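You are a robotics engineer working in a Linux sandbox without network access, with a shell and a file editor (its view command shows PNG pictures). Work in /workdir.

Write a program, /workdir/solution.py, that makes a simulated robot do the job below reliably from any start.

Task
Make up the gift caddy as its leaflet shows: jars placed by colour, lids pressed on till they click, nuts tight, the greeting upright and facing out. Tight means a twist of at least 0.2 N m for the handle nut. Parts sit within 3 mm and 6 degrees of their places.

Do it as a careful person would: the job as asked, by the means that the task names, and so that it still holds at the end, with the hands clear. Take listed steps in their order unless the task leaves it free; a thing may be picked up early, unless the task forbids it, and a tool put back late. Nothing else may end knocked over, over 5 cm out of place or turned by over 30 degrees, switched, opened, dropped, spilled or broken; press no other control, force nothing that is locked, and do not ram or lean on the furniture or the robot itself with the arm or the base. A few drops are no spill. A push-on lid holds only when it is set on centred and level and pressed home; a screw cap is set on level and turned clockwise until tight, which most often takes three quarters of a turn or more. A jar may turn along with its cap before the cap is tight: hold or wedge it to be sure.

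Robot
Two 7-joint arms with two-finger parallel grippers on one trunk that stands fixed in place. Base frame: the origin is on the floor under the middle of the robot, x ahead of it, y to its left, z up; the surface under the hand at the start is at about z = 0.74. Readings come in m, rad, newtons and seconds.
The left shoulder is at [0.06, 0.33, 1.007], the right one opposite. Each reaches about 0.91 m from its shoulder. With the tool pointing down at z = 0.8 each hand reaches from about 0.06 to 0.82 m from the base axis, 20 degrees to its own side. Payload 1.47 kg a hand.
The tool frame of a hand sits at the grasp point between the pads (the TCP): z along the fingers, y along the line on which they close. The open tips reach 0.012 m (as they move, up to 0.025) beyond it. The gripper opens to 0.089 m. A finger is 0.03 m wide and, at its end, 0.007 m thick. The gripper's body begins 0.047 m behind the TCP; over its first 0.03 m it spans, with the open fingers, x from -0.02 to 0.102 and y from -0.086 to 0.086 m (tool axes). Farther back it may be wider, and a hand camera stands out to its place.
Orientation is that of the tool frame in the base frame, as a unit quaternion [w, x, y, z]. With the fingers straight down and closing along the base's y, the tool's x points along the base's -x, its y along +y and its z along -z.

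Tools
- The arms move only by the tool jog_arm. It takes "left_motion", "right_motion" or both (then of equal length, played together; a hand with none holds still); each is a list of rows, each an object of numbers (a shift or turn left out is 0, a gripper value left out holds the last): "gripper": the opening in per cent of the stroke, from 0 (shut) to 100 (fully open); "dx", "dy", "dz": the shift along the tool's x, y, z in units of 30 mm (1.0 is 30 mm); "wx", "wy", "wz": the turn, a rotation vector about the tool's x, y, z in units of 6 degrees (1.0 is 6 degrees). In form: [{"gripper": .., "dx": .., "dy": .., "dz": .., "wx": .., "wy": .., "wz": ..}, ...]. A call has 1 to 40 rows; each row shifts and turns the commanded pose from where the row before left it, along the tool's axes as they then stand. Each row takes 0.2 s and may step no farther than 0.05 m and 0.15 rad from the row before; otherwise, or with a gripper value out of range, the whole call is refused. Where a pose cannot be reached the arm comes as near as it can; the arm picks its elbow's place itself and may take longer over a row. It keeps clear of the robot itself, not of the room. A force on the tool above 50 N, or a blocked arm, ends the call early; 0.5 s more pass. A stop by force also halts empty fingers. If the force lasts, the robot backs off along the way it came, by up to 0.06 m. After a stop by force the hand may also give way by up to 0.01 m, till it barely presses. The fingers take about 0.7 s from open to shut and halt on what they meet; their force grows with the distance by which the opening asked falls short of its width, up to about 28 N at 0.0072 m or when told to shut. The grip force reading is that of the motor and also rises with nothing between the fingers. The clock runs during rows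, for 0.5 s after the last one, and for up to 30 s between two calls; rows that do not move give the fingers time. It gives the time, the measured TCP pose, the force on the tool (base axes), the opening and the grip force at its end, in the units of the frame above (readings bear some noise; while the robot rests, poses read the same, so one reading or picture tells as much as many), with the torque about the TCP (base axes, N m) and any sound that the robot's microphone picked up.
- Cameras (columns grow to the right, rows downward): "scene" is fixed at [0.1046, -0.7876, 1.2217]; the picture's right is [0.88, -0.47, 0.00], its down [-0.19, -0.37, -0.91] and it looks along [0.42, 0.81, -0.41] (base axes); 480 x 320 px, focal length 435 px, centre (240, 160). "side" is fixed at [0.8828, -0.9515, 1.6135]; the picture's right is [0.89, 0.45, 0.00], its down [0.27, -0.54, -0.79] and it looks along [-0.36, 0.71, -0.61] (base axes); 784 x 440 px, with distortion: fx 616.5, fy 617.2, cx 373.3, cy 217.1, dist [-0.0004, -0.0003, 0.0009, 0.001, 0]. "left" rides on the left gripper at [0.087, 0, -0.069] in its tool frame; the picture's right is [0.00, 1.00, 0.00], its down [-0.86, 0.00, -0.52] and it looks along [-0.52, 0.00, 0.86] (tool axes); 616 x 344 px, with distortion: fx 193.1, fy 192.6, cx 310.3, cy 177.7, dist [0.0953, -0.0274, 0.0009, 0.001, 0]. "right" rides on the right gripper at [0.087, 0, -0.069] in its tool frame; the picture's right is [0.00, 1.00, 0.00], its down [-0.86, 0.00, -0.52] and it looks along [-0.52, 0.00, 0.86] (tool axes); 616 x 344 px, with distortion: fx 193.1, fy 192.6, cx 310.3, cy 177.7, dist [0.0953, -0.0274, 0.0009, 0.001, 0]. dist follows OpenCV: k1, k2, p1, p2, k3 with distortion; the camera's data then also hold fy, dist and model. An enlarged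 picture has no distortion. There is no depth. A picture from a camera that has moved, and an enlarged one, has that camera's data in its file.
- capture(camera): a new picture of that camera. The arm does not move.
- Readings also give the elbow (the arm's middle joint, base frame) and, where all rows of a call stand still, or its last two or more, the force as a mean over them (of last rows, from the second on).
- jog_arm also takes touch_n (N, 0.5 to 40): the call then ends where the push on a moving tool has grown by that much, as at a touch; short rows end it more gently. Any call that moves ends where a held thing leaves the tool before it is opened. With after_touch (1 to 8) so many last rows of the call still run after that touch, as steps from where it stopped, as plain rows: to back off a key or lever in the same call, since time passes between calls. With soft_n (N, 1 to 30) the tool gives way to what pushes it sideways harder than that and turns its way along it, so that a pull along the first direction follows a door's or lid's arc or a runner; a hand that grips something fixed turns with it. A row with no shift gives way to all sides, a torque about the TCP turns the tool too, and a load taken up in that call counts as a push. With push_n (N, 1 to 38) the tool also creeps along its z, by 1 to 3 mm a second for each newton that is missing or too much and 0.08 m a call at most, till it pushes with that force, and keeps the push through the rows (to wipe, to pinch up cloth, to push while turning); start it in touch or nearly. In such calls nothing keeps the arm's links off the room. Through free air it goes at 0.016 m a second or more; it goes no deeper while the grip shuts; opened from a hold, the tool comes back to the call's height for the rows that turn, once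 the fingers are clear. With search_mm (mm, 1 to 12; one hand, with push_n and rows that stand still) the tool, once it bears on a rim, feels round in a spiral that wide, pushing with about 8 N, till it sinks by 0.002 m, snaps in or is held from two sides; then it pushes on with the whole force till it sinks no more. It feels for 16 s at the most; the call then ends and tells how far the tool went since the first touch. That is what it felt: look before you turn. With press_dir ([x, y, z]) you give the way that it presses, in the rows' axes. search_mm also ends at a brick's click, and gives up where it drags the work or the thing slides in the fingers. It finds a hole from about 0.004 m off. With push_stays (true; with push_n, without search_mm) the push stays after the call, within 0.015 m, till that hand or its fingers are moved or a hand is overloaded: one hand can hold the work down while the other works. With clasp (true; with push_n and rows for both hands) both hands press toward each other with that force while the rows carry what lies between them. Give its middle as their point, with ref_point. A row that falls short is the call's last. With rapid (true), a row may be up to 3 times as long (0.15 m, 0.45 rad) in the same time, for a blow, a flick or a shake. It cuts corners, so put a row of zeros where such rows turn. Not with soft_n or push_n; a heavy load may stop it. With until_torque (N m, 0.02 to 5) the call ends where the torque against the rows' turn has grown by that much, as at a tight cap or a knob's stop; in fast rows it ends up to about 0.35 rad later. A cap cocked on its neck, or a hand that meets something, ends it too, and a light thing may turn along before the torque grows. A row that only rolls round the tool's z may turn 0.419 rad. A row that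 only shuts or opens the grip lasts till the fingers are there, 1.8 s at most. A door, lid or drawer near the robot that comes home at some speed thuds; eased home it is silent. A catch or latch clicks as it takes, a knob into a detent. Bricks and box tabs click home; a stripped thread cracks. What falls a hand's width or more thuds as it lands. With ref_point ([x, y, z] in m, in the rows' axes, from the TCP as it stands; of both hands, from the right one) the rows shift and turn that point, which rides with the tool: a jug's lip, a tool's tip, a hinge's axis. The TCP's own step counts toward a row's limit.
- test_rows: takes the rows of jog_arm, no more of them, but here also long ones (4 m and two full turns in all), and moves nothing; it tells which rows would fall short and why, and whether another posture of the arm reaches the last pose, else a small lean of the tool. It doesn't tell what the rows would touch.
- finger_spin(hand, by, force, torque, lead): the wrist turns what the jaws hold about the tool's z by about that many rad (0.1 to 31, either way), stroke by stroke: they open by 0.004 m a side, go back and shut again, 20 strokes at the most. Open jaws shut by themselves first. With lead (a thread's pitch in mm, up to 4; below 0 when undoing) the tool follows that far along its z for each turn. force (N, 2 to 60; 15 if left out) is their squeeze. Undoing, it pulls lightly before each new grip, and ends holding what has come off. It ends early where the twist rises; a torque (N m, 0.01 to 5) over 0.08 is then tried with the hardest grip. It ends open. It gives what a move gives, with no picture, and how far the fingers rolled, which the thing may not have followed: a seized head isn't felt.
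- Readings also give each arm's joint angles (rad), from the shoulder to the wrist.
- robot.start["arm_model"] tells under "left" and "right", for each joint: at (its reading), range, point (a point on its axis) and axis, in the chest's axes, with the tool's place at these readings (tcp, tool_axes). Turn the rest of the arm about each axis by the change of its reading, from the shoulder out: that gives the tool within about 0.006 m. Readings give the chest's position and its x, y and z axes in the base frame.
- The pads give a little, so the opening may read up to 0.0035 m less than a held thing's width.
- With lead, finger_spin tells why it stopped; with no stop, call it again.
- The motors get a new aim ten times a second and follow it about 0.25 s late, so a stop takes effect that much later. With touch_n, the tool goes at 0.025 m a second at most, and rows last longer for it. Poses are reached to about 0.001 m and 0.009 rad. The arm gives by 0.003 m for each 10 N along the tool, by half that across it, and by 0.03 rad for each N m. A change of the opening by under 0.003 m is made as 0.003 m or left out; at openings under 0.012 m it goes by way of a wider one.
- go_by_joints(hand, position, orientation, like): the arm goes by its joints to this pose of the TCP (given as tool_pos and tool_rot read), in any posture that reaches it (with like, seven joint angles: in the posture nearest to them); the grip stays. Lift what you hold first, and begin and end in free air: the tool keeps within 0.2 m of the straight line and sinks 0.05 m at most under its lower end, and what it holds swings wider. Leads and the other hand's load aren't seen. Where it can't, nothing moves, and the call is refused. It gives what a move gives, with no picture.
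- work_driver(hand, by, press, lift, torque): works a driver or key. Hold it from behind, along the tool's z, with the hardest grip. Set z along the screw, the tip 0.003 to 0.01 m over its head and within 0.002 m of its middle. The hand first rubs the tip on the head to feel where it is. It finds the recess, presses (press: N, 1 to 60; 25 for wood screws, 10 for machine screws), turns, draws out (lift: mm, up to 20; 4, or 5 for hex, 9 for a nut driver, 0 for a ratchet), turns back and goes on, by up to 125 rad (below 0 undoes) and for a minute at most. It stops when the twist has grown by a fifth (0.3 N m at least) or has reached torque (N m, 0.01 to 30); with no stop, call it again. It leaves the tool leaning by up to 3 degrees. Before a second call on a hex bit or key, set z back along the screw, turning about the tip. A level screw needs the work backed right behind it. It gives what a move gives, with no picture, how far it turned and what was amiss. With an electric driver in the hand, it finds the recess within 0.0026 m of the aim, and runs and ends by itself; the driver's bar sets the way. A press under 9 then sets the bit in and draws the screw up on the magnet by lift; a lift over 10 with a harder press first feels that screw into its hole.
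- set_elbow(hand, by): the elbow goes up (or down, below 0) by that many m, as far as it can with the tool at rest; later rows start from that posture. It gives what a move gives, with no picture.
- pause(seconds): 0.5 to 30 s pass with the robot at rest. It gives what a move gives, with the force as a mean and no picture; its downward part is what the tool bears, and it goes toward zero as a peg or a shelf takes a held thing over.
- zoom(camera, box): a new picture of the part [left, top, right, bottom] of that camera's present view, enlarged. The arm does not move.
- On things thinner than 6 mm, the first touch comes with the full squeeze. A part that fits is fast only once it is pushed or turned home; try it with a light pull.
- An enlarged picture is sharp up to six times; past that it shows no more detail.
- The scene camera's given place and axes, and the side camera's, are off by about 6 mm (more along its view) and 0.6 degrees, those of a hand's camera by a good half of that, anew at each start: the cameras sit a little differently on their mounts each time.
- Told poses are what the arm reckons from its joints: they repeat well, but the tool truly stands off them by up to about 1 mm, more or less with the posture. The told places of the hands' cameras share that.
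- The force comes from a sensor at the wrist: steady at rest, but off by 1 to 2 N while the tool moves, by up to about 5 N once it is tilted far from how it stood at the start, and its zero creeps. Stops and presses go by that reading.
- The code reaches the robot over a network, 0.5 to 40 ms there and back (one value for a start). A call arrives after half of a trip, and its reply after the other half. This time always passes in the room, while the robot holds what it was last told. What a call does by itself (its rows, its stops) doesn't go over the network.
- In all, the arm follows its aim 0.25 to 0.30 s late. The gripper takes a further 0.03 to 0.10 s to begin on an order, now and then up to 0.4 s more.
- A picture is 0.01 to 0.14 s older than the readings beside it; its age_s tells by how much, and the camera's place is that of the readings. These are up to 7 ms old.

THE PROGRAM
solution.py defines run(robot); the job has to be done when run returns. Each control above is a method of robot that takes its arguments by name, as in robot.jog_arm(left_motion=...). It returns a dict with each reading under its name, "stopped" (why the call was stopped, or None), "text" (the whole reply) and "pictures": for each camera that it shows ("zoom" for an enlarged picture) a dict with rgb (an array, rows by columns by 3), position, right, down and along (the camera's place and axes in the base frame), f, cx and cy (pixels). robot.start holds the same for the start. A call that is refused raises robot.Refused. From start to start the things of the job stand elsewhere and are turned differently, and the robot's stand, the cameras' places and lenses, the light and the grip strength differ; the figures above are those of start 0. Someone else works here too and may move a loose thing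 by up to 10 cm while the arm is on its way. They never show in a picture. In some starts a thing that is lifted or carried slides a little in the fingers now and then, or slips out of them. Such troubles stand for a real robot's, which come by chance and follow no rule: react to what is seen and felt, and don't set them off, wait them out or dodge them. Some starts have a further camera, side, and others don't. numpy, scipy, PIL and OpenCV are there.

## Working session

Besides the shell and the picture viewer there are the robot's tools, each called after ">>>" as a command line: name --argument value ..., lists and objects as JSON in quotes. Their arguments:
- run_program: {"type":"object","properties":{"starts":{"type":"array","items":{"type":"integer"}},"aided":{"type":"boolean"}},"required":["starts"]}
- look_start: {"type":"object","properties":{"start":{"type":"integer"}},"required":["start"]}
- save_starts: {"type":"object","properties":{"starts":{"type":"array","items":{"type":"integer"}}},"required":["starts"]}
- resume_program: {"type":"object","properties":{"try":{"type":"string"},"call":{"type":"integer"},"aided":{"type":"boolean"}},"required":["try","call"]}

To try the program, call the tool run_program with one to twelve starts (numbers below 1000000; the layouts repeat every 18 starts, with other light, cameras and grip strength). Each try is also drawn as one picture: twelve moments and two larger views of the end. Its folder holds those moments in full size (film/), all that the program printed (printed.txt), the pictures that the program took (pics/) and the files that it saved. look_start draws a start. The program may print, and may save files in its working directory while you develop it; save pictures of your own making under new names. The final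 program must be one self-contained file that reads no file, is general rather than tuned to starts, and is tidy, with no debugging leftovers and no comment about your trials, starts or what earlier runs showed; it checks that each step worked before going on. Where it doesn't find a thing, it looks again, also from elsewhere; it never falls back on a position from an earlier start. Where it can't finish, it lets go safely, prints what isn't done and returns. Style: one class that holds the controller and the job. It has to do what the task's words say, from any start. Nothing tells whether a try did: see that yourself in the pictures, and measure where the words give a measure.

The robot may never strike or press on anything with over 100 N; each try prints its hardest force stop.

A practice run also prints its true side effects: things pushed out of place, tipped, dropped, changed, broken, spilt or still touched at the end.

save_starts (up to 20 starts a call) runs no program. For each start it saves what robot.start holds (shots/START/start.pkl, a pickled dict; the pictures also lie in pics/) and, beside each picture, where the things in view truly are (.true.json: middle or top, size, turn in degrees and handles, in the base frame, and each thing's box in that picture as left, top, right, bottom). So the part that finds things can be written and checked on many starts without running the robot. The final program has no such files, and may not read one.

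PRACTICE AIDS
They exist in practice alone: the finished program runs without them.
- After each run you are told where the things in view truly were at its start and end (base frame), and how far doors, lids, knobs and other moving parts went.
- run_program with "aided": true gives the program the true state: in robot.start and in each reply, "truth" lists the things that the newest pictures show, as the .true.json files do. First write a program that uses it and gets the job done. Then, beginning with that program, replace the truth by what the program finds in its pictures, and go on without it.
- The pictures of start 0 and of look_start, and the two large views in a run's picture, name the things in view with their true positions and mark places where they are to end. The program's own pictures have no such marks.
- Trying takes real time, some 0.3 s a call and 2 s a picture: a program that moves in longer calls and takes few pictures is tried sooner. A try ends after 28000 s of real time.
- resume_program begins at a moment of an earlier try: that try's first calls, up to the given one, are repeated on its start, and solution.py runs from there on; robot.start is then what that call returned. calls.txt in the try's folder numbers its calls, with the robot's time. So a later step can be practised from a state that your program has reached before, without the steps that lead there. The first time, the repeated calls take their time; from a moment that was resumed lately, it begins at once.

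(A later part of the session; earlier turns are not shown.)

View /workdir/dev/a.png

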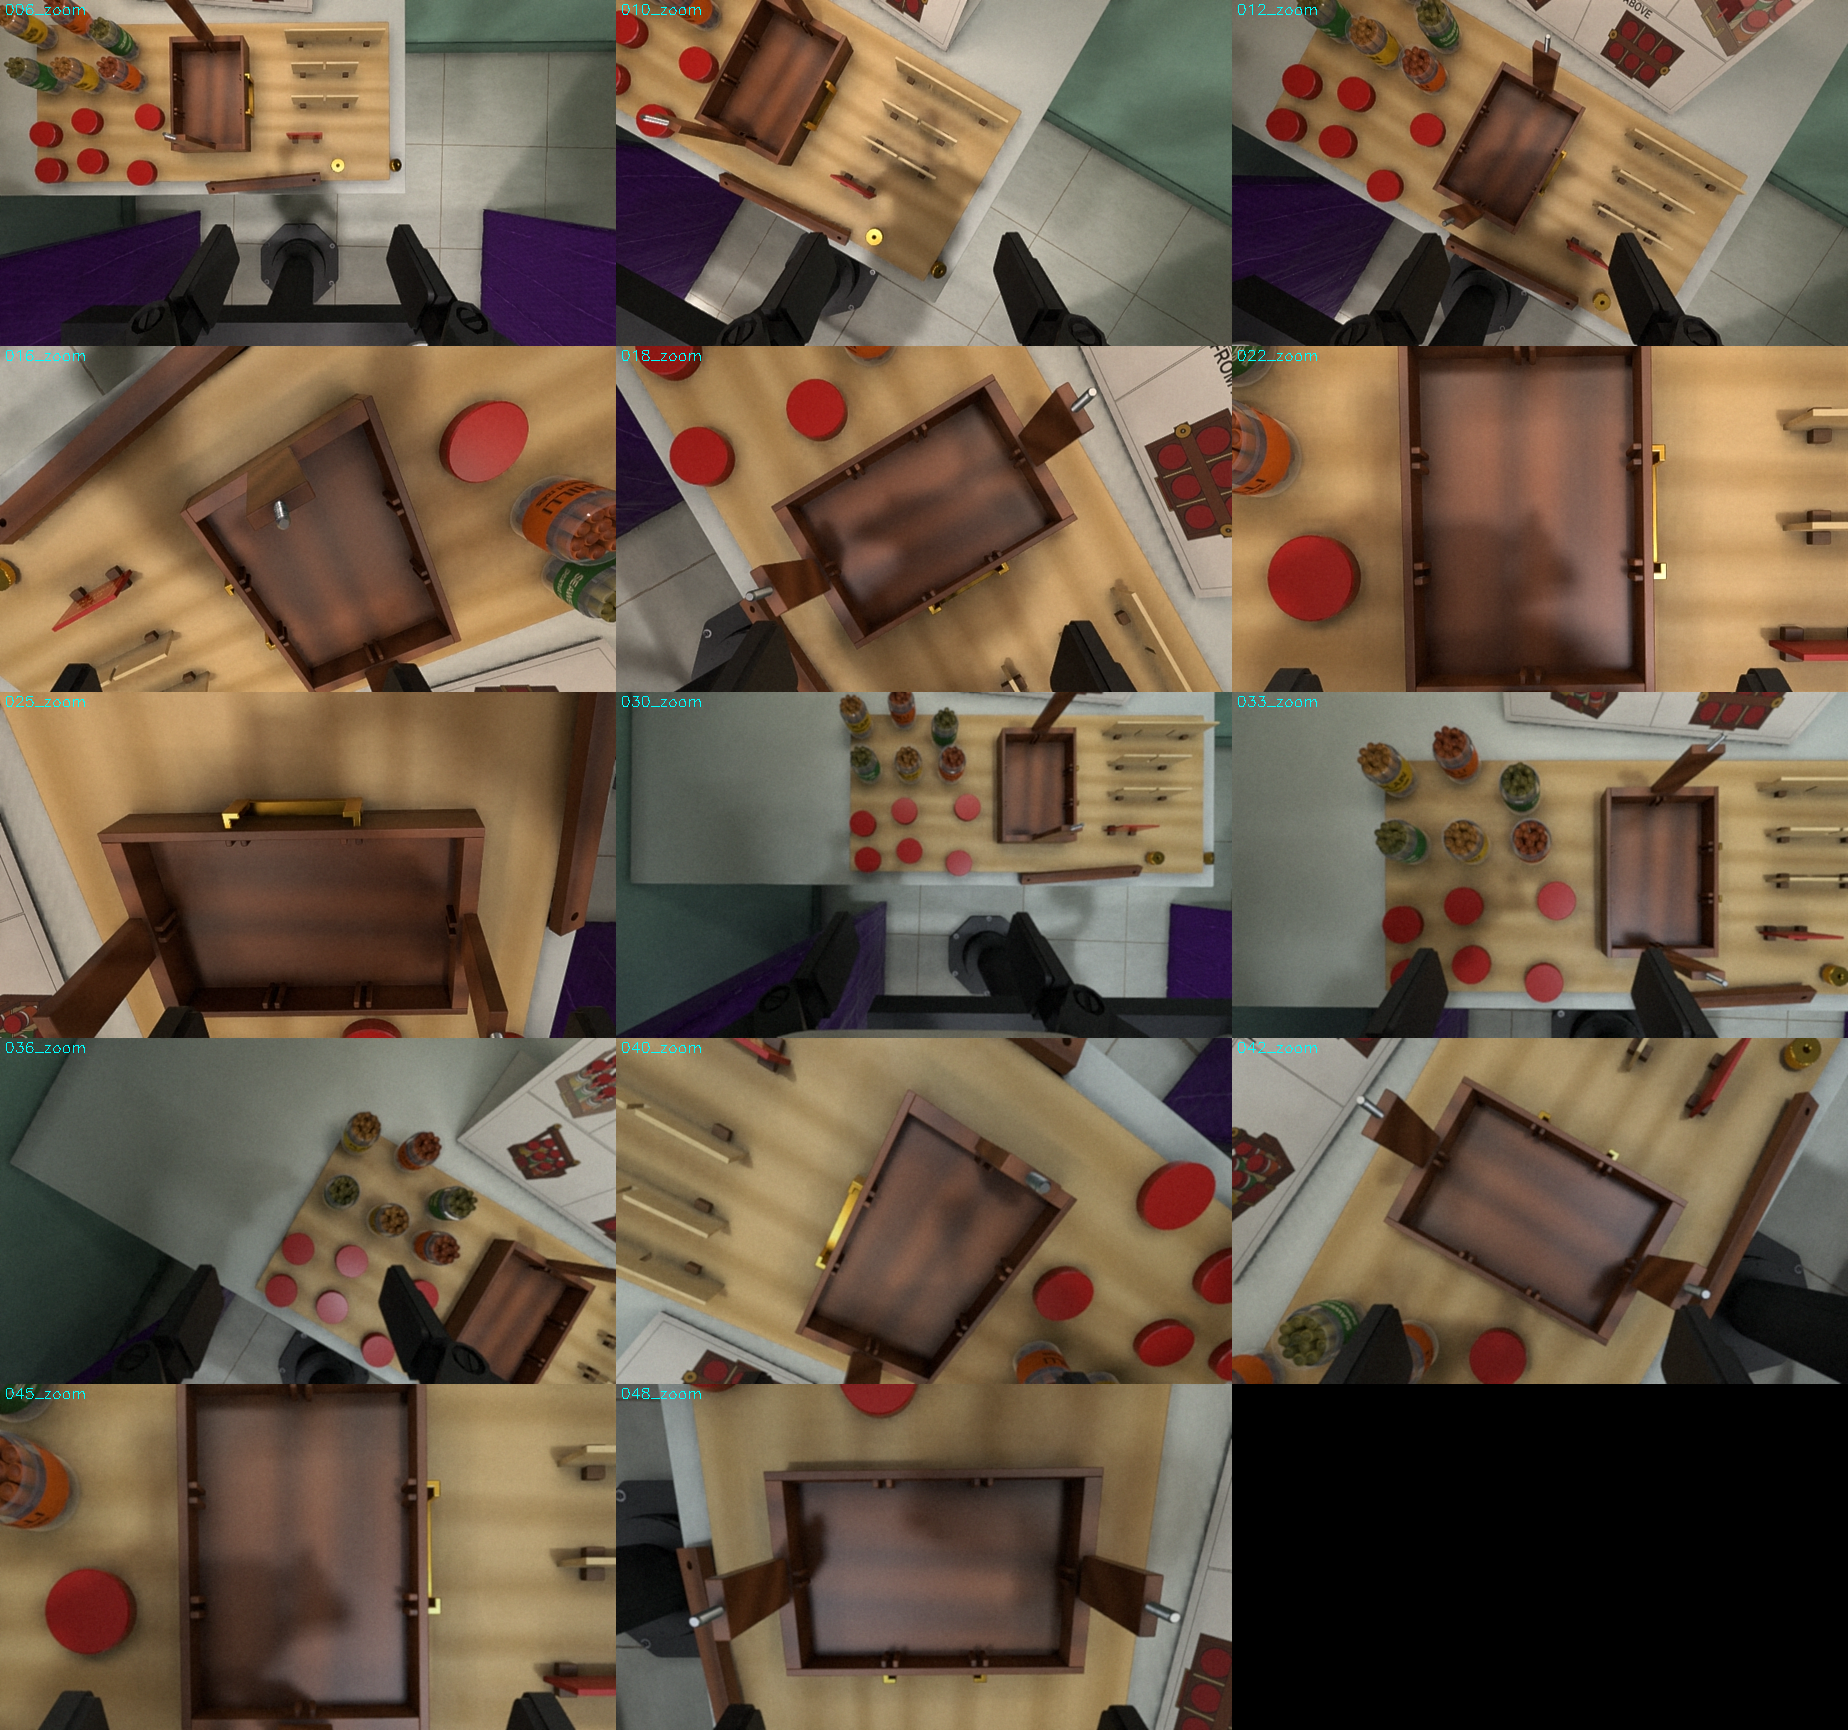

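>>> run_program --starts '[0,1,2,3,4,5,6,7,8,9]' --aided true

```text
start 0: the program ran to its end; ended at 56 s after 34 calls; force stops 0; side effects: none; picture: runs/010_start0/film.png
truly, at the start (base frame, m): gift caddy middle [0.52, 0.02, 0.825], turned -90.0 degrees; long divider middle [0.62, -0.24, 0.77], turned -90.0 degrees; short divider middle [0.555, -0.22, 0.77], turned -90.0 degrees; short divider middle [0.49, -0.22, 0.77], turned -90.0 degrees; plain roll jar middle [0.538, 0.269, 0.782], turned -90.0 degrees; plain roll jar middle [0.733, 0.359, 0.765], turned -95.0 degrees; seaweed roll jar middle [0.623, 0.183, 0.782], turned -90.0 degrees; seaweed roll jar middle [0.538, 0.355, 0.782], turned -90.0 degrees; chilli roll jar middle [0.542, 0.195, 0.782], turned 23.0 degrees; chilli roll jar middle [0.64, 0.278, 0.782], turned -62.0 degrees; carrying bar middle [0.375, 0.02, 0.758], turned -90.0 degrees; greeting plaque middle [0.415, -0.18, 0.774], turned -90.0 degrees; handle nut middle [0.345, -0.208, 0.759], turned 56.0 degrees; handle nut middle [0.338, -0.298, 0.759], turned -81.0 degrees; jar lid middle [0.368, 0.269, 0.759], turned -90.0 degrees; jar lid middle [0.453, 0.355, 0.759], turned -90.0 degrees
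truly, at the end (base frame, m): gift caddy middle [0.52, 0.02, 0.825], turned -90.0 degrees; long divider middle [0.62, -0.24, 0.77], turned -90.0 degrees; short divider middle [0.555, -0.22, 0.77], turned -90.0 degrees; short divider middle [0.49, -0.22, 0.77], turned -90.0 degrees; plain roll jar middle [0.538, 0.269, 0.782], turned -90.0 degrees; plain roll jar middle [0.733, 0.359, 0.765], turned -95.0 degrees; seaweed roll jar middle [0.623, 0.183, 0.782], turned -90.0 degrees; seaweed roll jar middle [0.538, 0.355, 0.782], turned -90.0 degrees; chilli roll jar middle [0.542, 0.195, 0.782], turned 23.0 degrees; chilli roll jar middle [0.64, 0.278, 0.782], turned -62.0 degrees; carrying bar middle [0.375, 0.02, 0.758], turned -90.0 degrees; greeting plaque middle [0.415, -0.18, 0.774], turned -90.0 degrees; handle nut middle [0.345, -0.208, 0.759], turned 56.0 degrees; handle nut middle [0.338, -0.298, 0.759], turned -81.0 degrees; jar lid middle [0.368, 0.269, 0.759], turned -90.0 degrees; jar lid middle [0.453, 0.355, 0.759], turned -90.0 degrees

start 1: the program ran to its end; ended at 64 s after 38 calls; force stops 0; side effects: none; picture: runs/010_start1/film.png
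truly, at the start (base frame, m): gift caddy middle [0.67, 0.17, 0.825], turned -90.0 degrees; long divider middle [0.77, -0.09, 0.77], turned -90.0 degrees; short divider middle [0.705, -0.07, 0.77], turned -90.0 degrees; short divider middle [0.64, -0.07, 0.77], turned -90.0 degrees; plain roll jar middle [0.688, 0.419, 0.782], turned -90.0 degrees; plain roll jar middle [0.769, 0.548, 0.782], turned 31.0 degrees; seaweed roll jar middle [0.773, 0.333, 0.782], turned -90.0 degrees; seaweed roll jar middle [0.688, 0.505, 0.782], turned -90.0 degrees; chilli roll jar middle [0.688, 0.333, 0.782], turned -90.0 degrees; chilli roll jar middle [0.773, 0.419, 0.782], turned -90.0 degrees; carrying bar middle [0.525, 0.17, 0.758], turned -90.0 degrees; greeting plaque middle [0.565, -0.03, 0.774], turned -90.0 degrees; handle nut middle [0.57, -0.134, 0.759], turned 165.0 degrees; handle nut middle [0.517, -0.164, 0.759], turned -29.0 degrees; jar lid middle [0.518, 0.419, 0.759], turned -90.0 degrees; jar lid middle [0.59, 0.525, 0.759], turned 158.0 degrees
truly, at the end (base frame, m): gift caddy middle [0.67, 0.17, 0.825], turned -90.0 degrees; long divider middle [0.77, -0.09, 0.77], turned -90.0 degrees; short divider middle [0.705, -0.07, 0.77], turned -90.0 degrees; short divider middle [0.64, -0.07, 0.77], turned -90.0 degrees; plain roll jar middle [0.688, 0.419, 0.782], turned -90.0 degrees; plain roll jar middle [0.769, 0.548, 0.782], turned 31.0 degrees; seaweed roll jar middle [0.773, 0.333, 0.782], turned -90.0 degrees; seaweed roll jar middle [0.688, 0.505, 0.782], turned -90.0 degrees; chilli roll jar middle [0.688, 0.333, 0.782], turned -90.0 degrees; chilli roll jar middle [0.773, 0.419, 0.782], turned -90.0 degrees; carrying bar middle [0.525, 0.17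, 0.758], turned -90.0 degrees; greeting plaque middle [0.565, -0.03, 0.774], turned -90.0 degrees; handle nut middle [0.57, -0.134, 0.759], turned 165.0 degrees; handle nut middle [0.517, -0.164, 0.759], turned -29.0 degrees; jar lid middle [0.518, 0.419, 0.759], turned -90.0 degrees; jar lid middle [0.59, 0.525, 0.759], turned 158.0 degrees

start 2: the program ran to its end; ended at 63 s after 37 calls; force stops 0; side effects: none; picture: runs/010_start2/film.png
truly, at the start (base frame, m): gift caddy middle [0.52, 0.12, 0.825], turned -90.0 degrees; long divider middle [0.62, -0.14, 0.77], turned -90.0 degrees; short divider middle [0.555, -0.12, 0.77], turned -90.0 degrees; short divider middle [0.49, -0.12, 0.77], turned -90.0 degrees; plain roll jar middle [0.541, 0.352, 0.782], turned -78.0 degrees; plain roll jar middle [0.605, 0.565, 0.765], turned 174.0 degrees; seaweed roll jar middle [0.623, 0.283, 0.782], turned -90.0 degrees; seaweed roll jar middle [0.538, 0.435, 0.782], turned 22.0 degrees; chilli roll jar middle [0.538, 0.283, 0.782], turned -90.0 degrees; chilli roll jar middle [0.623, 0.369, 0.782], turned -90.0 degrees; carrying bar middle [0.34, 0.103, 0.758], turned 80.0 degrees; greeting plaque middle [0.415, -0.08, 0.774], turned -90.0 degrees; handle nut middle [0.359, -0.094, 0.759], turned 5.0 degrees; handle nut middle [0.314, -0.177, 0.75], turned 28.0 degrees; jar lid middle [0.368, 0.369, 0.759], turned -90.0 degrees; jar lid middle [0.454, 0.497, 0.759], turned -126.0 degrees
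truly, at the end (base frame, m): gift caddy middle [0.52, 0.12, 0.825], turned -90.0 degrees; long divider middle [0.62, -0.14, 0.77], turned -90.0 degrees; short divider middle [0.555, -0.12, 0.77], turned -90.0 degrees; short divider middle [0.49, -0.12, 0.77], turned -90.0 degrees; plain roll jar middle [0.541, 0.352, 0.782], turned -78.0 degrees; plain roll jar middle [0.605, 0.565, 0.765], turned 174.0 degrees; seaweed roll jar middle [0.623, 0.283, 0.782], turned -90.0 degrees; seaweed roll jar middle [0.538, 0.435, 0.782], turned 22.0 degrees; chilli roll jar middle [0.538, 0.283, 0.782], turned -90.0 degrees; chilli roll jar middle [0.623, 0.369, 0.782], turned -90.0 degrees; carrying bar middle [0.34, 0.103, 0.758], turned 80.0 degrees; greeting plaque middle [0.415, -0.08, 0.774], turned -90.0 degrees; handle nut middle [0.359, -0.094, 0.759], turned 5.0 degrees; handle nut middle [0.314, -0.177, 0.75], turned 28.0 degrees; jar lid middle [0.368, 0.369, 0.759], turned -90.0 degrees; jar lid middle [0.454, 0.497, 0.759], turned -126.0 degrees

start 3: the program ran to its end; ended at 65 s after 39 calls; force stops 0; side effects: none; picture: runs/010_start3/film.png
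truly, at the start (base frame, m): gift caddy middle [0.57, 0.12, 0.825], turned -90.0 degrees; long divider middle [0.67, -0.14, 0.77], turned -90.0 degrees; short divider middle [0.605, -0.12, 0.77], turned -90.0 degrees; short divider middle [0.54, -0.12, 0.77], turned -90.0 degrees; plain roll jar middle [0.588, 0.369, 0.782], turned -90.0 degrees; plain roll jar middle [0.684, 0.489, 0.782], turned 13.0 degrees; seaweed roll jar middle [0.673, 0.283, 0.782], turned -90.0 degrees; seaweed roll jar middle [0.588, 0.455, 0.782], turned -90.0 degrees; chilli roll jar middle [0.588, 0.283, 0.782], turned -90.0 degrees; chilli roll jar middle [0.712, 0.405, 0.782], turned 26.0 degrees; carrying bar middle [0.425, 0.12, 0.758], turned -90.0 degrees; greeting plaque middle [0.465, -0.08, 0.774], turned -90.0 degrees; handle nut middle [0.387, -0.118, 0.759], turned 131.0 degrees; handle nut middle [0.392, -0.184, 0.759], turned -124.0 degrees; jar lid middle [0.372, 0.362, 0.758], turned -15.0 degrees; jar lid middle [0.503, 0.455, 0.759], turned -90.0 degrees
truly, at the end (base frame, m): gift caddy middle [0.57, 0.12, 0.825], turned -90.0 degrees; long divider middle [0.67, -0.14, 0.77], turned -90.0 degrees; short divider middle [0.605, -0.12, 0.77], turned -90.0 degrees; short divider middle [0.54, -0.12, 0.77], turned -90.0 degrees; plain roll jar middle [0.588, 0.369, 0.782], turned -90.0 degrees; plain roll jar middle [0.684, 0.489, 0.782], turned 13.0 degrees; seaweed roll jar middle [0.673, 0.283, 0.782], turned -90.0 degrees; seaweed roll jar middle [0.588, 0.455, 0.782], turned -90.0 degrees; chilli roll jar middle [0.588, 0.283, 0.782], turned -90.0 degrees; chilli roll jar middle [0.712, 0.405, 0.782], turned 26.0 degrees; carrying bar middle [0.425, 0.12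, 0.758], turned -90.0 degrees; greeting plaque middle [0.465, -0.08, 0.774], turned -90.0 degrees; handle nut middle [0.387, -0.118, 0.759], turned 131.0 degrees; handle nut middle [0.392, -0.184, 0.759], turned -124.0 degrees; jar lid middle [0.372, 0.362, 0.758], turned -15.0 degrees; jar lid middle [0.503, 0.455, 0.759], turned -90.0 degrees

start 4: the program ran to its end; ended at 55 s after 34 calls; force stops 0; side effects: none; picture: runs/010_start4/film.png
truly, at the start (base frame, m): gift caddy middle [0.52, 0.02, 0.825], turned -90.0 degrees; long divider middle [0.62, -0.24, 0.77], turned -90.0 degrees; short divider middle [0.555, -0.22, 0.77], turned -90.0 degrees; short divider middle [0.49, -0.22, 0.77], turned -90.0 degrees; plain roll jar middle [0.538, 0.269, 0.782], turned -90.0 degrees; plain roll jar middle [0.623, 0.355, 0.782], turned -90.0 degrees; seaweed roll jar middle [0.623, 0.183, 0.782], turned -90.0 degrees; seaweed roll jar middle [0.553, 0.345, 0.782], turned -173.0 degrees; chilli roll jar middle [0.538, 0.183, 0.782], turned -90.0 degrees; chilli roll jar middle [0.623, 0.269, 0.782], turned -90.0 degrees; carrying bar middle [0.313, -0.034, 0.752], turned -90.0 degrees; greeting plaque middle [0.415, -0.18, 0.774], turned -90.0 degrees; handle nut middle [0.368, -0.255, 0.759], turned 111.0 degrees; handle nut middle [0.345, -0.32, 0.759], turned 125.0 degrees; jar lid middle [0.368, 0.269, 0.759], turned -90.0 degrees; jar lid middle [0.453, 0.355, 0.759], turned -90.0 degrees
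truly, at the end (base frame, m): gift caddy middle [0.52, 0.02, 0.825], turned -90.0 degrees; long divider middle [0.62, -0.24, 0.77], turned -90.0 degrees; short divider middle [0.555, -0.22, 0.77], turned -90.0 degrees; short divider middle [0.49, -0.22, 0.77], turned -90.0 degrees; plain roll jar middle [0.538, 0.269, 0.782], turned -90.0 degrees; plain roll jar middle [0.623, 0.355, 0.782], turned -90.0 degrees; seaweed roll jar middle [0.623, 0.183, 0.782], turned -90.0 degrees; seaweed roll jar middle [0.553, 0.345, 0.782], turned -173.0 degrees; chilli roll jar middle [0.538, 0.183, 0.782], turned -90.0 degrees; chilli roll jar middle [0.623, 0.269, 0.782], turned -90.0 degrees; carrying bar middle [0.313, -0.034, 0.752], turned -90.0 degrees; greeting plaque middle [0.415, -0.18, 0.774], turned -90.0 degrees; handle nut middle [0.368, -0.255, 0.759], turned 111.0 degrees; handle nut middle [0.345, -0.32, 0.759], turned 125.0 degrees; jar lid middle [0.368, 0.269, 0.759], turned -90.0 degrees; jar lid middle [0.453, 0.355, 0.759], turned -90.0 degrees

start 5: the program ran to its end; ended at 64 s after 37 calls; force stops 0; side effects: none; picture: runs/010_start5/film.png
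truly, at the start (base frame, m): gift caddy middle [0.45, -0.003, 0.825], turned -89.0 degrees; long divider middle [0.57, -0.24, 0.77], turned -90.0 degrees; short divider middle [0.505, -0.22, 0.77], turned -90.0 degrees; short divider middle [0.44, -0.22, 0.77], turned -90.0 degrees; plain roll jar middle [0.488, 0.269, 0.782], turned -90.0 degrees; plain roll jar middle [0.573, 0.355, 0.782], turned -90.0 degrees; seaweed roll jar middle [0.573, 0.183, 0.782], turned -90.0 degrees; seaweed roll jar middle [0.495, 0.38, 0.782], turned -154.0 degrees; chilli roll jar middle [0.488, 0.183, 0.782], turned -90.0 degrees; chilli roll jar middle [0.599, 0.278, 0.782], turned -98.0 degrees; carrying bar middle [0.309, 0.014, 0.758], turned -83.0 degrees; greeting plaque middle [0.365, -0.18, 0.774], turned -90.0 degrees; handle nut middle [0.318, -0.267, 0.759], turned 176.0 degrees; handle nut middle [0.33, -0.355, 0.759], turned 43.0 degrees; jar lid middle [0.291, 0.298, 0.759], turned -107.0 degrees; jar lid middle [0.398, 0.392, 0.759], turned -136.0 degrees
truly, at the end (base frame, m): gift caddy middle [0.45, -0.003, 0.825], turned -89.0 degrees; long divider middle [0.57, -0.24, 0.77], turned -90.0 degrees; short divider middle [0.505, -0.22, 0.77], turned -90.0 degrees; short divider middle [0.44, -0.22, 0.77], turned -90.0 degrees; plain roll jar middle [0.488, 0.269, 0.782], turned -90.0 degrees; plain roll jar middle [0.573, 0.355, 0.782], turned -90.0 degrees; seaweed roll jar middle [0.573, 0.183, 0.782], turned -90.0 degrees; seaweed roll jar middle [0.495, 0.38, 0.782], turned -154.0 degrees; chilli roll jar middle [0.488, 0.183, 0.782], turned -90.0 degrees; chilli roll jar middle [0.599, 0.278, 0.782], turned -98.0 degrees; carrying bar middle [0.309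, 0.014, 0.758], turned -83.0 degrees; greeting plaque middle [0.365, -0.18, 0.774], turned -90.0 degrees; handle nut middle [0.318, -0.267, 0.759], turned 176.0 degrees; handle nut middle [0.33, -0.355, 0.759], turned 43.0 degrees; jar lid middle [0.291, 0.298, 0.759], turned -107.0 degrees; jar lid middle [0.398, 0.392, 0.759], turned -136.0 degrees

start 6: the program ran to its end; ended at 61 s after 38 calls; force stops 0; side effects: none; picture: runs/010_start6/film.png
truly, at the start (base frame, m): gift caddy middle [0.57, 0.07, 0.825], turned -90.0 degrees; long divider middle [0.67, -0.19, 0.77], turned -90.0 degrees; short divider middle [0.605, -0.17, 0.77], turned -90.0 degrees; short divider middle [0.54, -0.17, 0.77], turned -90.0 degrees; plain roll jar middle [0.588, 0.319, 0.782], turned -90.0 degrees; plain roll jar middle [0.717, 0.514, 0.765], turned -177.0 degrees; seaweed roll jar middle [0.673, 0.233, 0.782], turned -90.0 degrees; seaweed roll jar middle [0.588, 0.405, 0.782], turned -90.0 degrees; chilli roll jar middle [0.588, 0.233, 0.782], turned -90.0 degrees; chilli roll jar middle [0.674, 0.354, 0.782], turned -165.0 degrees; carrying bar middle [0.425, 0.07, 0.758], turned -90.0 degrees; greeting plaque middle [0.465, -0.13, 0.774], turned -90.0 degrees; handle nut middle [0.391, -0.18, 0.759], turned -118.0 degrees; handle nut middle [0.377, -0.235, 0.759], turned 178.0 degrees; jar lid middle [0.401, 0.319, 0.759], turned -54.0 degrees; jar lid middle [0.503, 0.405, 0.759], turned -90.0 degrees
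truly, at the end (base frame, m): gift caddy middle [0.57, 0.07, 0.825], turned -90.0 degrees; long divider middle [0.67, -0.19, 0.77], turned -90.0 degrees; short divider middle [0.605, -0.17, 0.77], turned -90.0 degrees; short divider middle [0.54, -0.17, 0.77], turned -90.0 degrees; plain roll jar middle [0.588, 0.319, 0.782], turned -90.0 degrees; plain roll jar middle [0.717, 0.514, 0.765], turned -177.0 degrees; seaweed roll jar middle [0.673, 0.233, 0.782], turned -90.0 degrees; seaweed roll jar middle [0.588, 0.405, 0.782], turned -90.0 degrees; chilli roll jar middle [0.588, 0.233, 0.782], turned -90.0 degrees; chilli roll jar middle [0.674, 0.354, 0.782], turned -165.0 degrees; carrying bar middle [0.425, 0.07, 0.758], turned -90.0 degrees; greeting plaque middle [0.465, -0.13, 0.774], turned -90.0 degrees; handle nut middle [0.391, -0.18, 0.759], turned -118.0 degrees; handle nut middle [0.377, -0.235, 0.759], turned 178.0 degrees; jar lid middle [0.401, 0.319, 0.759], turned -54.0 degrees; jar lid middle [0.503, 0.405, 0.759], turned -90.0 degrees

start 7: the program ran to its end; ended at 55 s after 34 calls; force stops 0; side effects: none; picture: runs/010_start7/film.png
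truly, at the start (base frame, m): gift caddy middle [0.57, 0.02, 0.825], turned -90.0 degrees; long divider middle [0.67, -0.24, 0.77], turned -90.0 degrees; short divider middle [0.605, -0.22, 0.77], turned -90.0 degrees; short divider middle [0.54, -0.22, 0.77], turned -90.0 degrees; plain roll jar middle [0.588, 0.269, 0.782], turned -90.0 degrees; plain roll jar middle [0.695, 0.464, 0.765], turned -177.0 degrees; seaweed roll jar middle [0.673, 0.183, 0.782], turned -90.0 degrees; seaweed roll jar middle [0.604, 0.36, 0.782], turned 24.0 degrees; chilli roll jar middle [0.58, 0.193, 0.782], turned -141.0 degrees; chilli roll jar middle [0.673, 0.269, 0.782], turned -90.0 degrees; carrying bar middle [0.385, 0.0, 0.758], turned -84.0 degrees; greeting plaque middle [0.465, -0.18, 0.774], turned -90.0 degrees; handle nut middle [0.483, -0.271, 0.759], turned -93.0 degrees; handle nut middle [0.379, -0.314, 0.759], turned 175.0 degrees; jar lid middle [0.418, 0.269, 0.759], turned -90.0 degrees; jar lid middle [0.503, 0.355, 0.759], turned -90.0 degrees
truly, at the end (base frame, m): gift caddy middle [0.57, 0.02, 0.825], turned -90.0 degrees; long divider middle [0.67, -0.24, 0.77], turned -90.0 degrees; short divider middle [0.605, -0.22, 0.77], turned -90.0 degrees; short divider middle [0.54, -0.22, 0.77], turned -90.0 degrees; plain roll jar middle [0.588, 0.269, 0.782], turned -90.0 degrees; plain roll jar middle [0.695, 0.464, 0.765], turned -177.0 degrees; seaweed roll jar middle [0.673, 0.183, 0.782], turned -90.0 degrees; seaweed roll jar middle [0.604, 0.36, 0.782], turned 24.0 degrees; chilli roll jar middle [0.58, 0.193, 0.782], turned -141.0 degrees; chilli roll jar middle [0.673, 0.269, 0.782], turned -90.0 degrees; carrying bar middle [0.385, 0.0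, 0.758], turned -84.0 degrees; greeting plaque middle [0.465, -0.18, 0.774], turned -90.0 degrees; handle nut middle [0.483, -0.271, 0.759], turned -93.0 degrees; handle nut middle [0.379, -0.314, 0.759], turned 175.0 degrees; jar lid middle [0.418, 0.269, 0.759], turned -90.0 degrees; jar lid middle [0.503, 0.355, 0.759], turned -90.0 degrees

start 8: the program ran to its end; ended at 56 s after 34 calls; force stops 0; side effects: none; picture: runs/010_start8/film.png
truly, at the start (base frame, m): gift caddy middle [0.57, 0.02, 0.825], turned -90.0 degrees; long divider middle [0.67, -0.24, 0.77], turned -90.0 degrees; short divider middle [0.605, -0.22, 0.77], turned -90.0 degrees; short divider middle [0.54, -0.22, 0.77], turned -90.0 degrees; plain roll jar middle [0.588, 0.269, 0.782], turned -90.0 degrees; plain roll jar middle [0.675, 0.397, 0.782], turned 113.0 degrees; seaweed roll jar middle [0.673, 0.183, 0.782], turned -90.0 degrees; seaweed roll jar middle [0.588, 0.355, 0.782], turned -90.0 degrees; chilli roll jar middle [0.588, 0.183, 0.782], turned -90.0 degrees; chilli roll jar middle [0.673, 0.269, 0.782], turned -90.0 degrees; carrying bar middle [0.425, 0.02, 0.758], turned -90.0 degrees; greeting plaque middle [0.465, -0.18, 0.774], turned -90.0 degrees; handle nut middle [0.418, -0.261, 0.759], turned 95.0 degrees; handle nut middle [0.388, -0.371, 0.75], turned -16.0 degrees; jar lid middle [0.405, 0.252, 0.759], turned 5.0 degrees; jar lid middle [0.522, 0.406, 0.757], turned 93.0 degrees
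truly, at the end (base frame, m): gift caddy middle [0.57, 0.02, 0.825], turned -90.0 degrees; long divider middle [0.67, -0.24, 0.77], turned -90.0 degrees; short divider middle [0.605, -0.22, 0.77], turned -90.0 degrees; short divider middle [0.54, -0.22, 0.77], turned -90.0 degrees; plain roll jar middle [0.588, 0.269, 0.782], turned -90.0 degrees; plain roll jar middle [0.675, 0.397, 0.782], turned 113.0 degrees; seaweed roll jar middle [0.673, 0.183, 0.782], turned -90.0 degrees; seaweed roll jar middle [0.588, 0.355, 0.782], turned -90.0 degrees; chilli roll jar middle [0.588, 0.183, 0.782], turned -90.0 degrees; chilli roll jar middle [0.673, 0.269, 0.782], turned -90.0 degrees; carrying bar middle [0.425, 0.02, 0.758], turned -90.0 degrees; greeting plaque middle [0.465, -0.18, 0.774], turned -90.0 degrees; handle nut middle [0.418, -0.261, 0.759], turned 95.0 degrees; handle nut middle [0.388, -0.371, 0.75], turned -16.0 degrees; jar lid middle [0.405, 0.252, 0.759], turned 5.0 degrees; jar lid middle [0.522, 0.406, 0.757], turned 93.0 degrees

start 9: the program ran to its end; ended at 64 s after 37 calls; force stops 0; side effects: none; picture: runs/010_start9/film.png
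truly, at the start (base frame, m): gift caddy middle [0.52, 0.07, 0.825], turned -90.0 degrees; long divider middle [0.62, -0.19, 0.77], turned -90.0 degrees; short divider middle [0.555, -0.17, 0.77], turned -90.0 degrees; short divider middle [0.49, -0.17, 0.77], turned -90.0 degrees; plain roll jar middle [0.538, 0.319, 0.782], turned -90.0 degrees; plain roll jar middle [0.728, 0.43, 0.765], turned 87.0 degrees; seaweed roll jar middle [0.623, 0.233, 0.782], turned -90.0 degrees; seaweed roll jar middle [0.562, 0.407, 0.782], turned 170.0 degrees; chilli roll jar middle [0.538, 0.233, 0.782], turned -90.0 degrees; chilli roll jar middle [0.723, 0.352, 0.765], turned 90.0 degrees; carrying bar middle [0.375, 0.07, 0.758], turned -90.0 degrees; greeting plaque middle [0.415, -0.13, 0.774], turned -90.0 degrees; handle nut middle [0.341, -0.217, 0.759], turned 133.0 degrees; handle nut middle [0.408, -0.32, 0.75], turned 19.0 degrees; jar lid middle [0.357, 0.378, 0.759], turned 101.0 degrees; jar lid middle [0.479, 0.44, 0.759], turned 35.0 degrees
truly, at the end (base frame, m): gift caddy middle [0.52, 0.07, 0.825], turned -90.0 degrees; long divider middle [0.62, -0.19, 0.77], turned -90.0 degrees; short divider middle [0.555, -0.17, 0.77], turned -90.0 degrees; short divider middle [0.49, -0.17, 0.77], turned -90.0 degrees; plain roll jar middle [0.538, 0.319, 0.782], turned -90.0 degrees; plain roll jar middle [0.728, 0.43, 0.765], turned 87.0 degrees; seaweed roll jar middle [0.623, 0.233, 0.782], turned -90.0 degrees; seaweed roll jar middle [0.562, 0.407, 0.782], turned 170.0 degrees; chilli roll jar middle [0.538, 0.233, 0.782], turned -90.0 degrees; chilli roll jar middle [0.723, 0.352, 0.765], turned 90.0 degrees; carrying bar middle [0.375, 0.07, 0.758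], turned -90.0 degrees; greeting plaque middle [0.415, -0.13, 0.774], turned -90.0 degrees; handle nut middle [0.341, -0.217, 0.759], turned 133.0 degrees; handle nut middle [0.408, -0.32, 0.75], turned 19.0 degrees; jar lid middle [0.357, 0.378, 0.759], turned 101.0 degrees; jar lid middle [0.479, 0.44, 0.759], turned 35.0 degrees
```

>>> run_program --starts '[10,11,12,13,14,15,16]' --aided true

```text
start 10: the program ran to its end; ended at 57 s after 34 calls; force stops 0; side effects: none; picture: runs/011_start10/film.png
truly, at the start (base frame, m): gift caddy middle [0.57, 0.02, 0.825], turned -90.0 degrees; long divider middle [0.67, -0.24, 0.77], turned -90.0 degrees; short divider middle [0.605, -0.22, 0.77], turned -90.0 degrees; short divider middle [0.54, -0.22, 0.77], turned -90.0 degrees; plain roll jar middle [0.588, 0.269, 0.782], turned -90.0 degrees; plain roll jar middle [0.673, 0.355, 0.782], turned -90.0 degrees; seaweed roll jar middle [0.673, 0.183, 0.782], turned -90.0 degrees; seaweed roll jar middle [0.6, 0.357, 0.782], turned 109.0 degrees; chilli roll jar middle [0.588, 0.183, 0.782], turned -90.0 degrees; chilli roll jar middle [0.662, 0.26, 0.782], turned 119.0 degrees; carrying bar middle [0.43, 0.004, 0.758], turned 108.0 degrees; greeting plaque middle [0.465, -0.18, 0.774], turned -90.0 degrees; handle nut middle [0.403, -0.212, 0.759], turned -36.0 degrees; handle nut middle [0.487, -0.264, 0.759], turned -143.0 degrees; jar lid middle [0.401, 0.257, 0.759], turned -179.0 degrees; jar lid middle [0.514, 0.406, 0.757], turned -172.0 degrees
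truly, at the end (base frame, m): gift caddy middle [0.57, 0.02, 0.825], turned -90.0 degrees; long divider middle [0.67, -0.24, 0.77], turned -90.0 degrees; short divider middle [0.605, -0.22, 0.77], turned -90.0 degrees; short divider middle [0.54, -0.22, 0.77], turned -90.0 degrees; plain roll jar middle [0.588, 0.269, 0.782], turned -90.0 degrees; plain roll jar middle [0.673, 0.355, 0.782], turned -90.0 degrees; seaweed roll jar middle [0.673, 0.183, 0.782], turned -90.0 degrees; seaweed roll jar middle [0.6, 0.357, 0.782], turned 109.0 degrees; chilli roll jar middle [0.588, 0.183, 0.782], turned -90.0 degrees; chilli roll jar middle [0.662, 0.26, 0.782], turned 119.0 degrees; carrying bar middle [0.43, 0.004, 0.758], turned 108.0 degrees; greeting plaque middle [0.465, -0.18, 0.774], turned -90.0 degrees; handle nut middle [0.403, -0.212, 0.759], turned -36.0 degrees; handle nut middle [0.487, -0.264, 0.759], turned -143.0 degrees; jar lid middle [0.401, 0.257, 0.759], turned -179.0 degrees; jar lid middle [0.514, 0.406, 0.757], turned -172.0 degrees

start 11: the program ran to its end; ended at 57 s after 34 calls; force stops 0; side effects: none; picture: runs/011_start11/film.png
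truly, at the start (base frame, m): gift caddy middle [0.57, 0.02, 0.825], turned -90.0 degrees; long divider middle [0.67, -0.24, 0.77], turned -90.0 degrees; short divider middle [0.605, -0.22, 0.77], turned -90.0 degrees; short divider middle [0.54, -0.22, 0.77], turned -90.0 degrees; plain roll jar middle [0.598, 0.249, 0.782], turned -2.0 degrees; plain roll jar middle [0.708, 0.463, 0.766], turned 2.0 degrees; seaweed roll jar middle [0.673, 0.183, 0.782], turned -90.0 degrees; seaweed roll jar middle [0.588, 0.355, 0.782], turned -90.0 degrees; chilli roll jar middle [0.588, 0.183, 0.782], turned -90.0 degrees; chilli roll jar middle [0.673, 0.269, 0.782], turned -90.0 degrees; carrying bar middle [0.425, 0.02, 0.758], turned -90.0 degrees; greeting plaque middle [0.465, -0.18, 0.774], turned -90.0 degrees; handle nut middle [0.432, -0.229, 0.759], turned -23.0 degrees; handle nut middle [0.446, -0.355, 0.759], turned -9.0 degrees; jar lid middle [0.418, 0.269, 0.759], turned -90.0 degrees; jar lid middle [0.503, 0.355, 0.759], turned -90.0 degrees
truly, at the end (base frame, m): gift caddy middle [0.57, 0.02, 0.825], turned -90.0 degrees; long divider middle [0.67, -0.24, 0.77], turned -90.0 degrees; short divider middle [0.605, -0.22, 0.77], turned -90.0 degrees; short divider middle [0.54, -0.22, 0.77], turned -90.0 degrees; plain roll jar middle [0.598, 0.249, 0.782], turned -2.0 degrees; plain roll jar middle [0.708, 0.463, 0.766], turned 2.0 degrees; seaweed roll jar middle [0.673, 0.183, 0.782], turned -90.0 degrees; seaweed roll jar middle [0.588, 0.355, 0.782], turned -90.0 degrees; chilli roll jar middle [0.588, 0.183, 0.782], turned -90.0 degrees; chilli roll jar middle [0.673, 0.269, 0.782], turned -90.0 degrees; carrying bar middle [0.425, 0.02, 0.758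], turned -90.0 degrees; greeting plaque middle [0.465, -0.18, 0.774], turned -90.0 degrees; handle nut middle [0.432, -0.229, 0.759], turned -23.0 degrees; handle nut middle [0.446, -0.355, 0.759], turned -9.0 degrees; jar lid middle [0.418, 0.269, 0.759], turned -90.0 degrees; jar lid middle [0.503, 0.355, 0.759], turned -90.0 degrees

start 12: the program ran to its end; ended at 55 s after 34 calls; force stops 0; side effects: none; picture: runs/011_start12/film.png
truly, at the start (base frame, m): gift caddy middle [0.618, 0.013, 0.825], turned -89.0 degrees; long divider middle [0.67, -0.24, 0.77], turned -90.0 degrees; short divider middle [0.605, -0.22, 0.77], turned -90.0 degrees; short divider middle [0.54, -0.22, 0.77], turned -90.0 degrees; plain roll jar middle [0.588, 0.269, 0.782], turned -90.0 degrees; plain roll jar middle [0.714, 0.466, 0.765], turned 179.0 degrees; seaweed roll jar middle [0.673, 0.183, 0.782], turned -90.0 degrees; seaweed roll jar middle [0.588, 0.355, 0.782], turned -90.0 degrees; chilli roll jar middle [0.588, 0.183, 0.782], turned -90.0 degrees; chilli roll jar middle [0.673, 0.269, 0.782], turned -90.0 degrees; carrying bar middle [0.446, -0.006, 0.758], turned 80.0 degrees; greeting plaque middle [0.465, -0.18, 0.774], turned -90.0 degrees; handle nut middle [0.43, -0.27, 0.759], turned -140.0 degrees; handle nut middle [0.473, -0.319, 0.759], turned 93.0 degrees; jar lid middle [0.418, 0.269, 0.759], turned -90.0 degrees; jar lid middle [0.51, 0.394, 0.759], turned 99.0 degrees
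truly, at the end (base frame, m): gift caddy middle [0.618, 0.013, 0.825], turned -89.0 degrees; long divider middle [0.67, -0.24, 0.77], turned -90.0 degrees; short divider middle [0.605, -0.22, 0.77], turned -90.0 degrees; short divider middle [0.54, -0.22, 0.77], turned -90.0 degrees; plain roll jar middle [0.588, 0.269, 0.782], turned -90.0 degrees; plain roll jar middle [0.714, 0.466, 0.765], turned 179.0 degrees; seaweed roll jar middle [0.673, 0.183, 0.782], turned -90.0 degrees; seaweed roll jar middle [0.588, 0.355, 0.782], turned -90.0 degrees; chilli roll jar middle [0.588, 0.183, 0.782], turned -90.0 degrees; chilli roll jar middle [0.673, 0.269, 0.782], turned -90.0 degrees; carrying bar middle [0.446, -0.006, 0.758], turned 80.0 degrees; greeting plaque middle [0.465, -0.18, 0.774], turned -90.0 degrees; handle nut middle [0.43, -0.27, 0.759], turned -140.0 degrees; handle nut middle [0.473, -0.319, 0.759], turned 93.0 degrees; jar lid middle [0.418, 0.269, 0.759], turned -90.0 degrees; jar lid middle [0.51, 0.394, 0.759], turned 99.0 degrees

start 13: the program ran to its end; ended at 55 s after 34 calls; force stops 0; side effects: none; picture: runs/011_start13/film.png
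truly, at the start (base frame, m): gift caddy middle [0.62, 0.02, 0.825], turned -90.0 degrees; long divider middle [0.72, -0.24, 0.77], turned -90.0 degrees; short divider middle [0.655, -0.22, 0.77], turned -90.0 degrees; short divider middle [0.59, -0.22, 0.77], turned -90.0 degrees; plain roll jar middle [0.638, 0.269, 0.782], turned -90.0 degrees; plain roll jar middle [0.761, 0.465, 0.766], turned -5.0 degrees; seaweed roll jar middle [0.723, 0.183, 0.782], turned -90.0 degrees; seaweed roll jar middle [0.638, 0.355, 0.782], turned -90.0 degrees; chilli roll jar middle [0.638, 0.183, 0.782], turned -90.0 degrees; chilli roll jar middle [0.761, 0.316, 0.782], turned -1.0 degrees; carrying bar middle [0.508, 0.009, 0.758], turned -91.0 degrees; greeting plaque middle [0.515, -0.18, 0.774], turned -90.0 degrees; handle nut middle [0.522, -0.271, 0.759], turned 81.0 degrees; handle nut middle [0.526, -0.332, 0.759], turned -123.0 degrees; jar lid middle [0.468, 0.269, 0.759], turned -90.0 degrees; jar lid middle [0.553, 0.355, 0.759], turned -90.0 degrees
truly, at the end (base frame, m): gift caddy middle [0.62, 0.02, 0.825], turned -90.0 degrees; long divider middle [0.72, -0.24, 0.77], turned -90.0 degrees; short divider middle [0.655, -0.22, 0.77], turned -90.0 degrees; short divider middle [0.59, -0.22, 0.77], turned -90.0 degrees; plain roll jar middle [0.638, 0.269, 0.782], turned -90.0 degrees; plain roll jar middle [0.761, 0.465, 0.766], turned -5.0 degrees; seaweed roll jar middle [0.723, 0.183, 0.782], turned -90.0 degrees; seaweed roll jar middle [0.638, 0.355, 0.782], turned -90.0 degrees; chilli roll jar middle [0.638, 0.183, 0.782], turned -90.0 degrees; chilli roll jar middle [0.761, 0.316, 0.782], turned -1.0 degrees; carrying bar middle [0.508, 0.009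, 0.758], turned -91.0 degrees; greeting plaque middle [0.515, -0.18, 0.774], turned -90.0 degrees; handle nut middle [0.522, -0.271, 0.759], turned 81.0 degrees; handle nut middle [0.526, -0.332, 0.759], turned -123.0 degrees; jar lid middle [0.468, 0.269, 0.759], turned -90.0 degrees; jar lid middle [0.553, 0.355, 0.759], turned -90.0 degrees

start 14: the program ran to its end; ended at 63 s after 37 calls; force stops 0; side effects: none; picture: runs/011_start14/film.png
truly, at the start (base frame, m): gift caddy middle [0.509, 0.114, 0.825], turned -90.0 degrees; long divider middle [0.61, -0.145, 0.77], turned -90.0 degrees; short divider middle [0.545, -0.125, 0.77], turned -90.0 degrees; short divider middle [0.48, -0.126, 0.77], turned -90.0 degrees; plain roll jar middle [0.525, 0.364, 0.782], turned -90.0 degrees; plain roll jar middle [0.634, 0.458, 0.782], turned 130.0 degrees; seaweed roll jar middle [0.611, 0.278, 0.782], turned -90.0 degrees; seaweed roll jar middle [0.524, 0.45, 0.782], turned -90.0 degrees; chilli roll jar middle [0.526, 0.278, 0.782], turned -90.0 degrees; chilli roll jar middle [0.61, 0.364, 0.782], turned -90.0 degrees; carrying bar middle [0.364, 0.114, 0.758], turned -90.0 degrees; greeting plaque middle [0.405, -0.086, 0.774], turned -90.0 degrees; handle nut middle [0.343, -0.185, 0.759], turned 135.0 degrees; handle nut middle [0.408, -0.24, 0.759], turned -59.0 degrees; jar lid middle [0.355, 0.362, 0.759], turned -90.0 degrees; jar lid middle [0.439, 0.449, 0.759], turned -90.0 degrees
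truly, at the end (base frame, m): gift caddy middle [0.509, 0.114, 0.825], turned -90.0 degrees; long divider middle [0.61, -0.145, 0.77], turned -90.0 degrees; short divider middle [0.545, -0.125, 0.77], turned -90.0 degrees; short divider middle [0.48, -0.126, 0.77], turned -90.0 degrees; plain roll jar middle [0.525, 0.364, 0.782], turned -90.0 degrees; plain roll jar middle [0.634, 0.458, 0.782], turned 130.0 degrees; seaweed roll jar middle [0.611, 0.278, 0.782], turned -90.0 degrees; seaweed roll jar middle [0.524, 0.45, 0.782], turned -90.0 degrees; chilli roll jar middle [0.526, 0.278, 0.782], turned -90.0 degrees; chilli roll jar middle [0.61, 0.364, 0.782], turned -90.0 degrees; carrying bar middle [0.364, 0.114, 0.758], turned -90.0 degrees; greeting plaque middle [0.405, -0.086, 0.774], turned -90.0 degrees; handle nut middle [0.343, -0.185, 0.759], turned 135.0 degrees; handle nut middle [0.408, -0.24, 0.759], turned -59.0 degrees; jar lid middle [0.355, 0.362, 0.759], turned -90.0 degrees; jar lid middle [0.439, 0.449, 0.759], turned -90.0 degrees

start 15: the program ran to its end; ended at 60 s after 36 calls; force stops 0; side effects: none; picture: runs/011_start15/film.png
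truly, at the start (base frame, m): gift caddy middle [0.47, 0.02, 0.825], turned -90.0 degrees; long divider middle [0.57, -0.24, 0.77], turned -90.0 degrees; short divider middle [0.505, -0.22, 0.77], turned -90.0 degrees; short divider middle [0.44, -0.22, 0.77], turned -90.0 degrees; plain roll jar middle [0.488, 0.269, 0.782], turned -90.0 degrees; plain roll jar middle [0.609, 0.388, 0.782], turned -106.0 degrees; seaweed roll jar middle [0.573, 0.183, 0.782], turned -90.0 degrees; seaweed roll jar middle [0.507, 0.466, 0.765], turned 179.0 degrees; chilli roll jar middle [0.488, 0.183, 0.782], turned -90.0 degrees; chilli roll jar middle [0.573, 0.269, 0.782], turned -90.0 degrees; carrying bar middle [0.325, 0.02, 0.758], turned -90.0 degrees; greeting plaque middle [0.365, -0.18, 0.774], turned -90.0 degrees; handle nut middle [0.278, -0.27, 0.759], turned 24.0 degrees; handle nut middle [0.304, -0.324, 0.759], turned 43.0 degrees; jar lid middle [0.277, 0.281, 0.759], turned -79.0 degrees; jar lid middle [0.404, 0.392, 0.759], turned -24.0 degrees
truly, at the end (base frame, m): gift caddy middle [0.47, 0.02, 0.825], turned -90.0 degrees; long divider middle [0.57, -0.24, 0.77], turned -90.0 degrees; short divider middle [0.505, -0.22, 0.77], turned -90.0 degrees; short divider middle [0.44, -0.22, 0.77], turned -90.0 degrees; plain roll jar middle [0.488, 0.269, 0.782], turned -90.0 degrees; plain roll jar middle [0.609, 0.388, 0.782], turned -106.0 degrees; seaweed roll jar middle [0.573, 0.183, 0.782], turned -90.0 degrees; seaweed roll jar middle [0.507, 0.466, 0.765], turned 179.0 degrees; chilli roll jar middle [0.488, 0.183, 0.782], turned -90.0 degrees; chilli roll jar middle [0.573, 0.269, 0.782], turned -90.0 degrees; carrying bar middle [0.325, 0.02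, 0.758], turned -90.0 degrees; greeting plaque middle [0.365, -0.18, 0.774], turned -90.0 degrees; handle nut middle [0.278, -0.27, 0.759], turned 24.0 degrees; handle nut middle [0.304, -0.324, 0.759], turned 43.0 degrees; jar lid middle [0.277, 0.281, 0.759], turned -79.0 degrees; jar lid middle [0.404, 0.392, 0.759], turned -24.0 degrees

start 16: the program ran to its end; ended at 57 s after 34 calls; force stops 0; side effects: none; picture: runs/011_start16/film.png
truly, at the start (base frame, m): gift caddy middle [0.528, 0.01, 0.825], turned -104.0 degrees; long divider middle [0.612, -0.237, 0.77], turned -90.0 degrees; short divider middle [0.547, -0.217, 0.77], turned -90.0 degrees; short divider middle [0.482, -0.217, 0.77], turned -90.0 degrees; plain roll jar middle [0.528, 0.272, 0.782], turned -90.0 degrees; plain roll jar middle [0.713, 0.388, 0.765], turned 95.0 degrees; seaweed roll jar middle [0.614, 0.186, 0.782], turned -90.0 degrees; seaweed roll jar middle [0.563, 0.378, 0.782], turned 2.0 degrees; chilli roll jar middle [0.529, 0.186, 0.782], turned -90.0 degrees; chilli roll jar middle [0.602, 0.255, 0.782], turned 8.0 degrees; carrying bar middle [0.366, 0.023, 0.758], turned -90.0 degrees; greeting plaque middle [0.407, -0.177, 0.774], turned -90.0 degrees; handle nut middle [0.346, -0.216, 0.759], turned -77.0 degrees; handle nut middle [0.352, -0.333, 0.759], turned -41.0 degrees; jar lid middle [0.358, 0.272, 0.759], turned -90.0 degrees; jar lid middle [0.448, 0.373, 0.759], turned -153.0 degrees
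truly, at the end (base frame, m): gift caddy middle [0.528, 0.01, 0.825], turned -104.0 degrees; long divider middle [0.612, -0.237, 0.77], turned -90.0 degrees; short divider middle [0.547, -0.217, 0.77], turned -90.0 degrees; short divider middle [0.482, -0.217, 0.77], turned -90.0 degrees; plain roll jar middle [0.528, 0.272, 0.782], turned -90.0 degrees; plain roll jar middle [0.713, 0.388, 0.765], turned 95.0 degrees; seaweed roll jar middle [0.614, 0.186, 0.782], turned -90.0 degrees; seaweed roll jar middle [0.563, 0.378, 0.782], turned 2.0 degrees; chilli roll jar middle [0.529, 0.186, 0.782], turned -90.0 degrees; chilli roll jar middle [0.602, 0.255, 0.782], turned 8.0 degrees; carrying bar middle [0.366, 0.023, 0.758], turned -90.0 degrees; greeting plaque middle [0.407, -0.177, 0.774], turned -90.0 degrees; handle nut middle [0.346, -0.216, 0.759], turned -77.0 degrees; handle nut middle [0.352, -0.333, 0.759], turned -41.0 degrees; jar lid middle [0.358, 0.272, 0.759], turned -90.0 degrees; jar lid middle [0.448, 0.373, 0.759], turned -153.0 degrees
```

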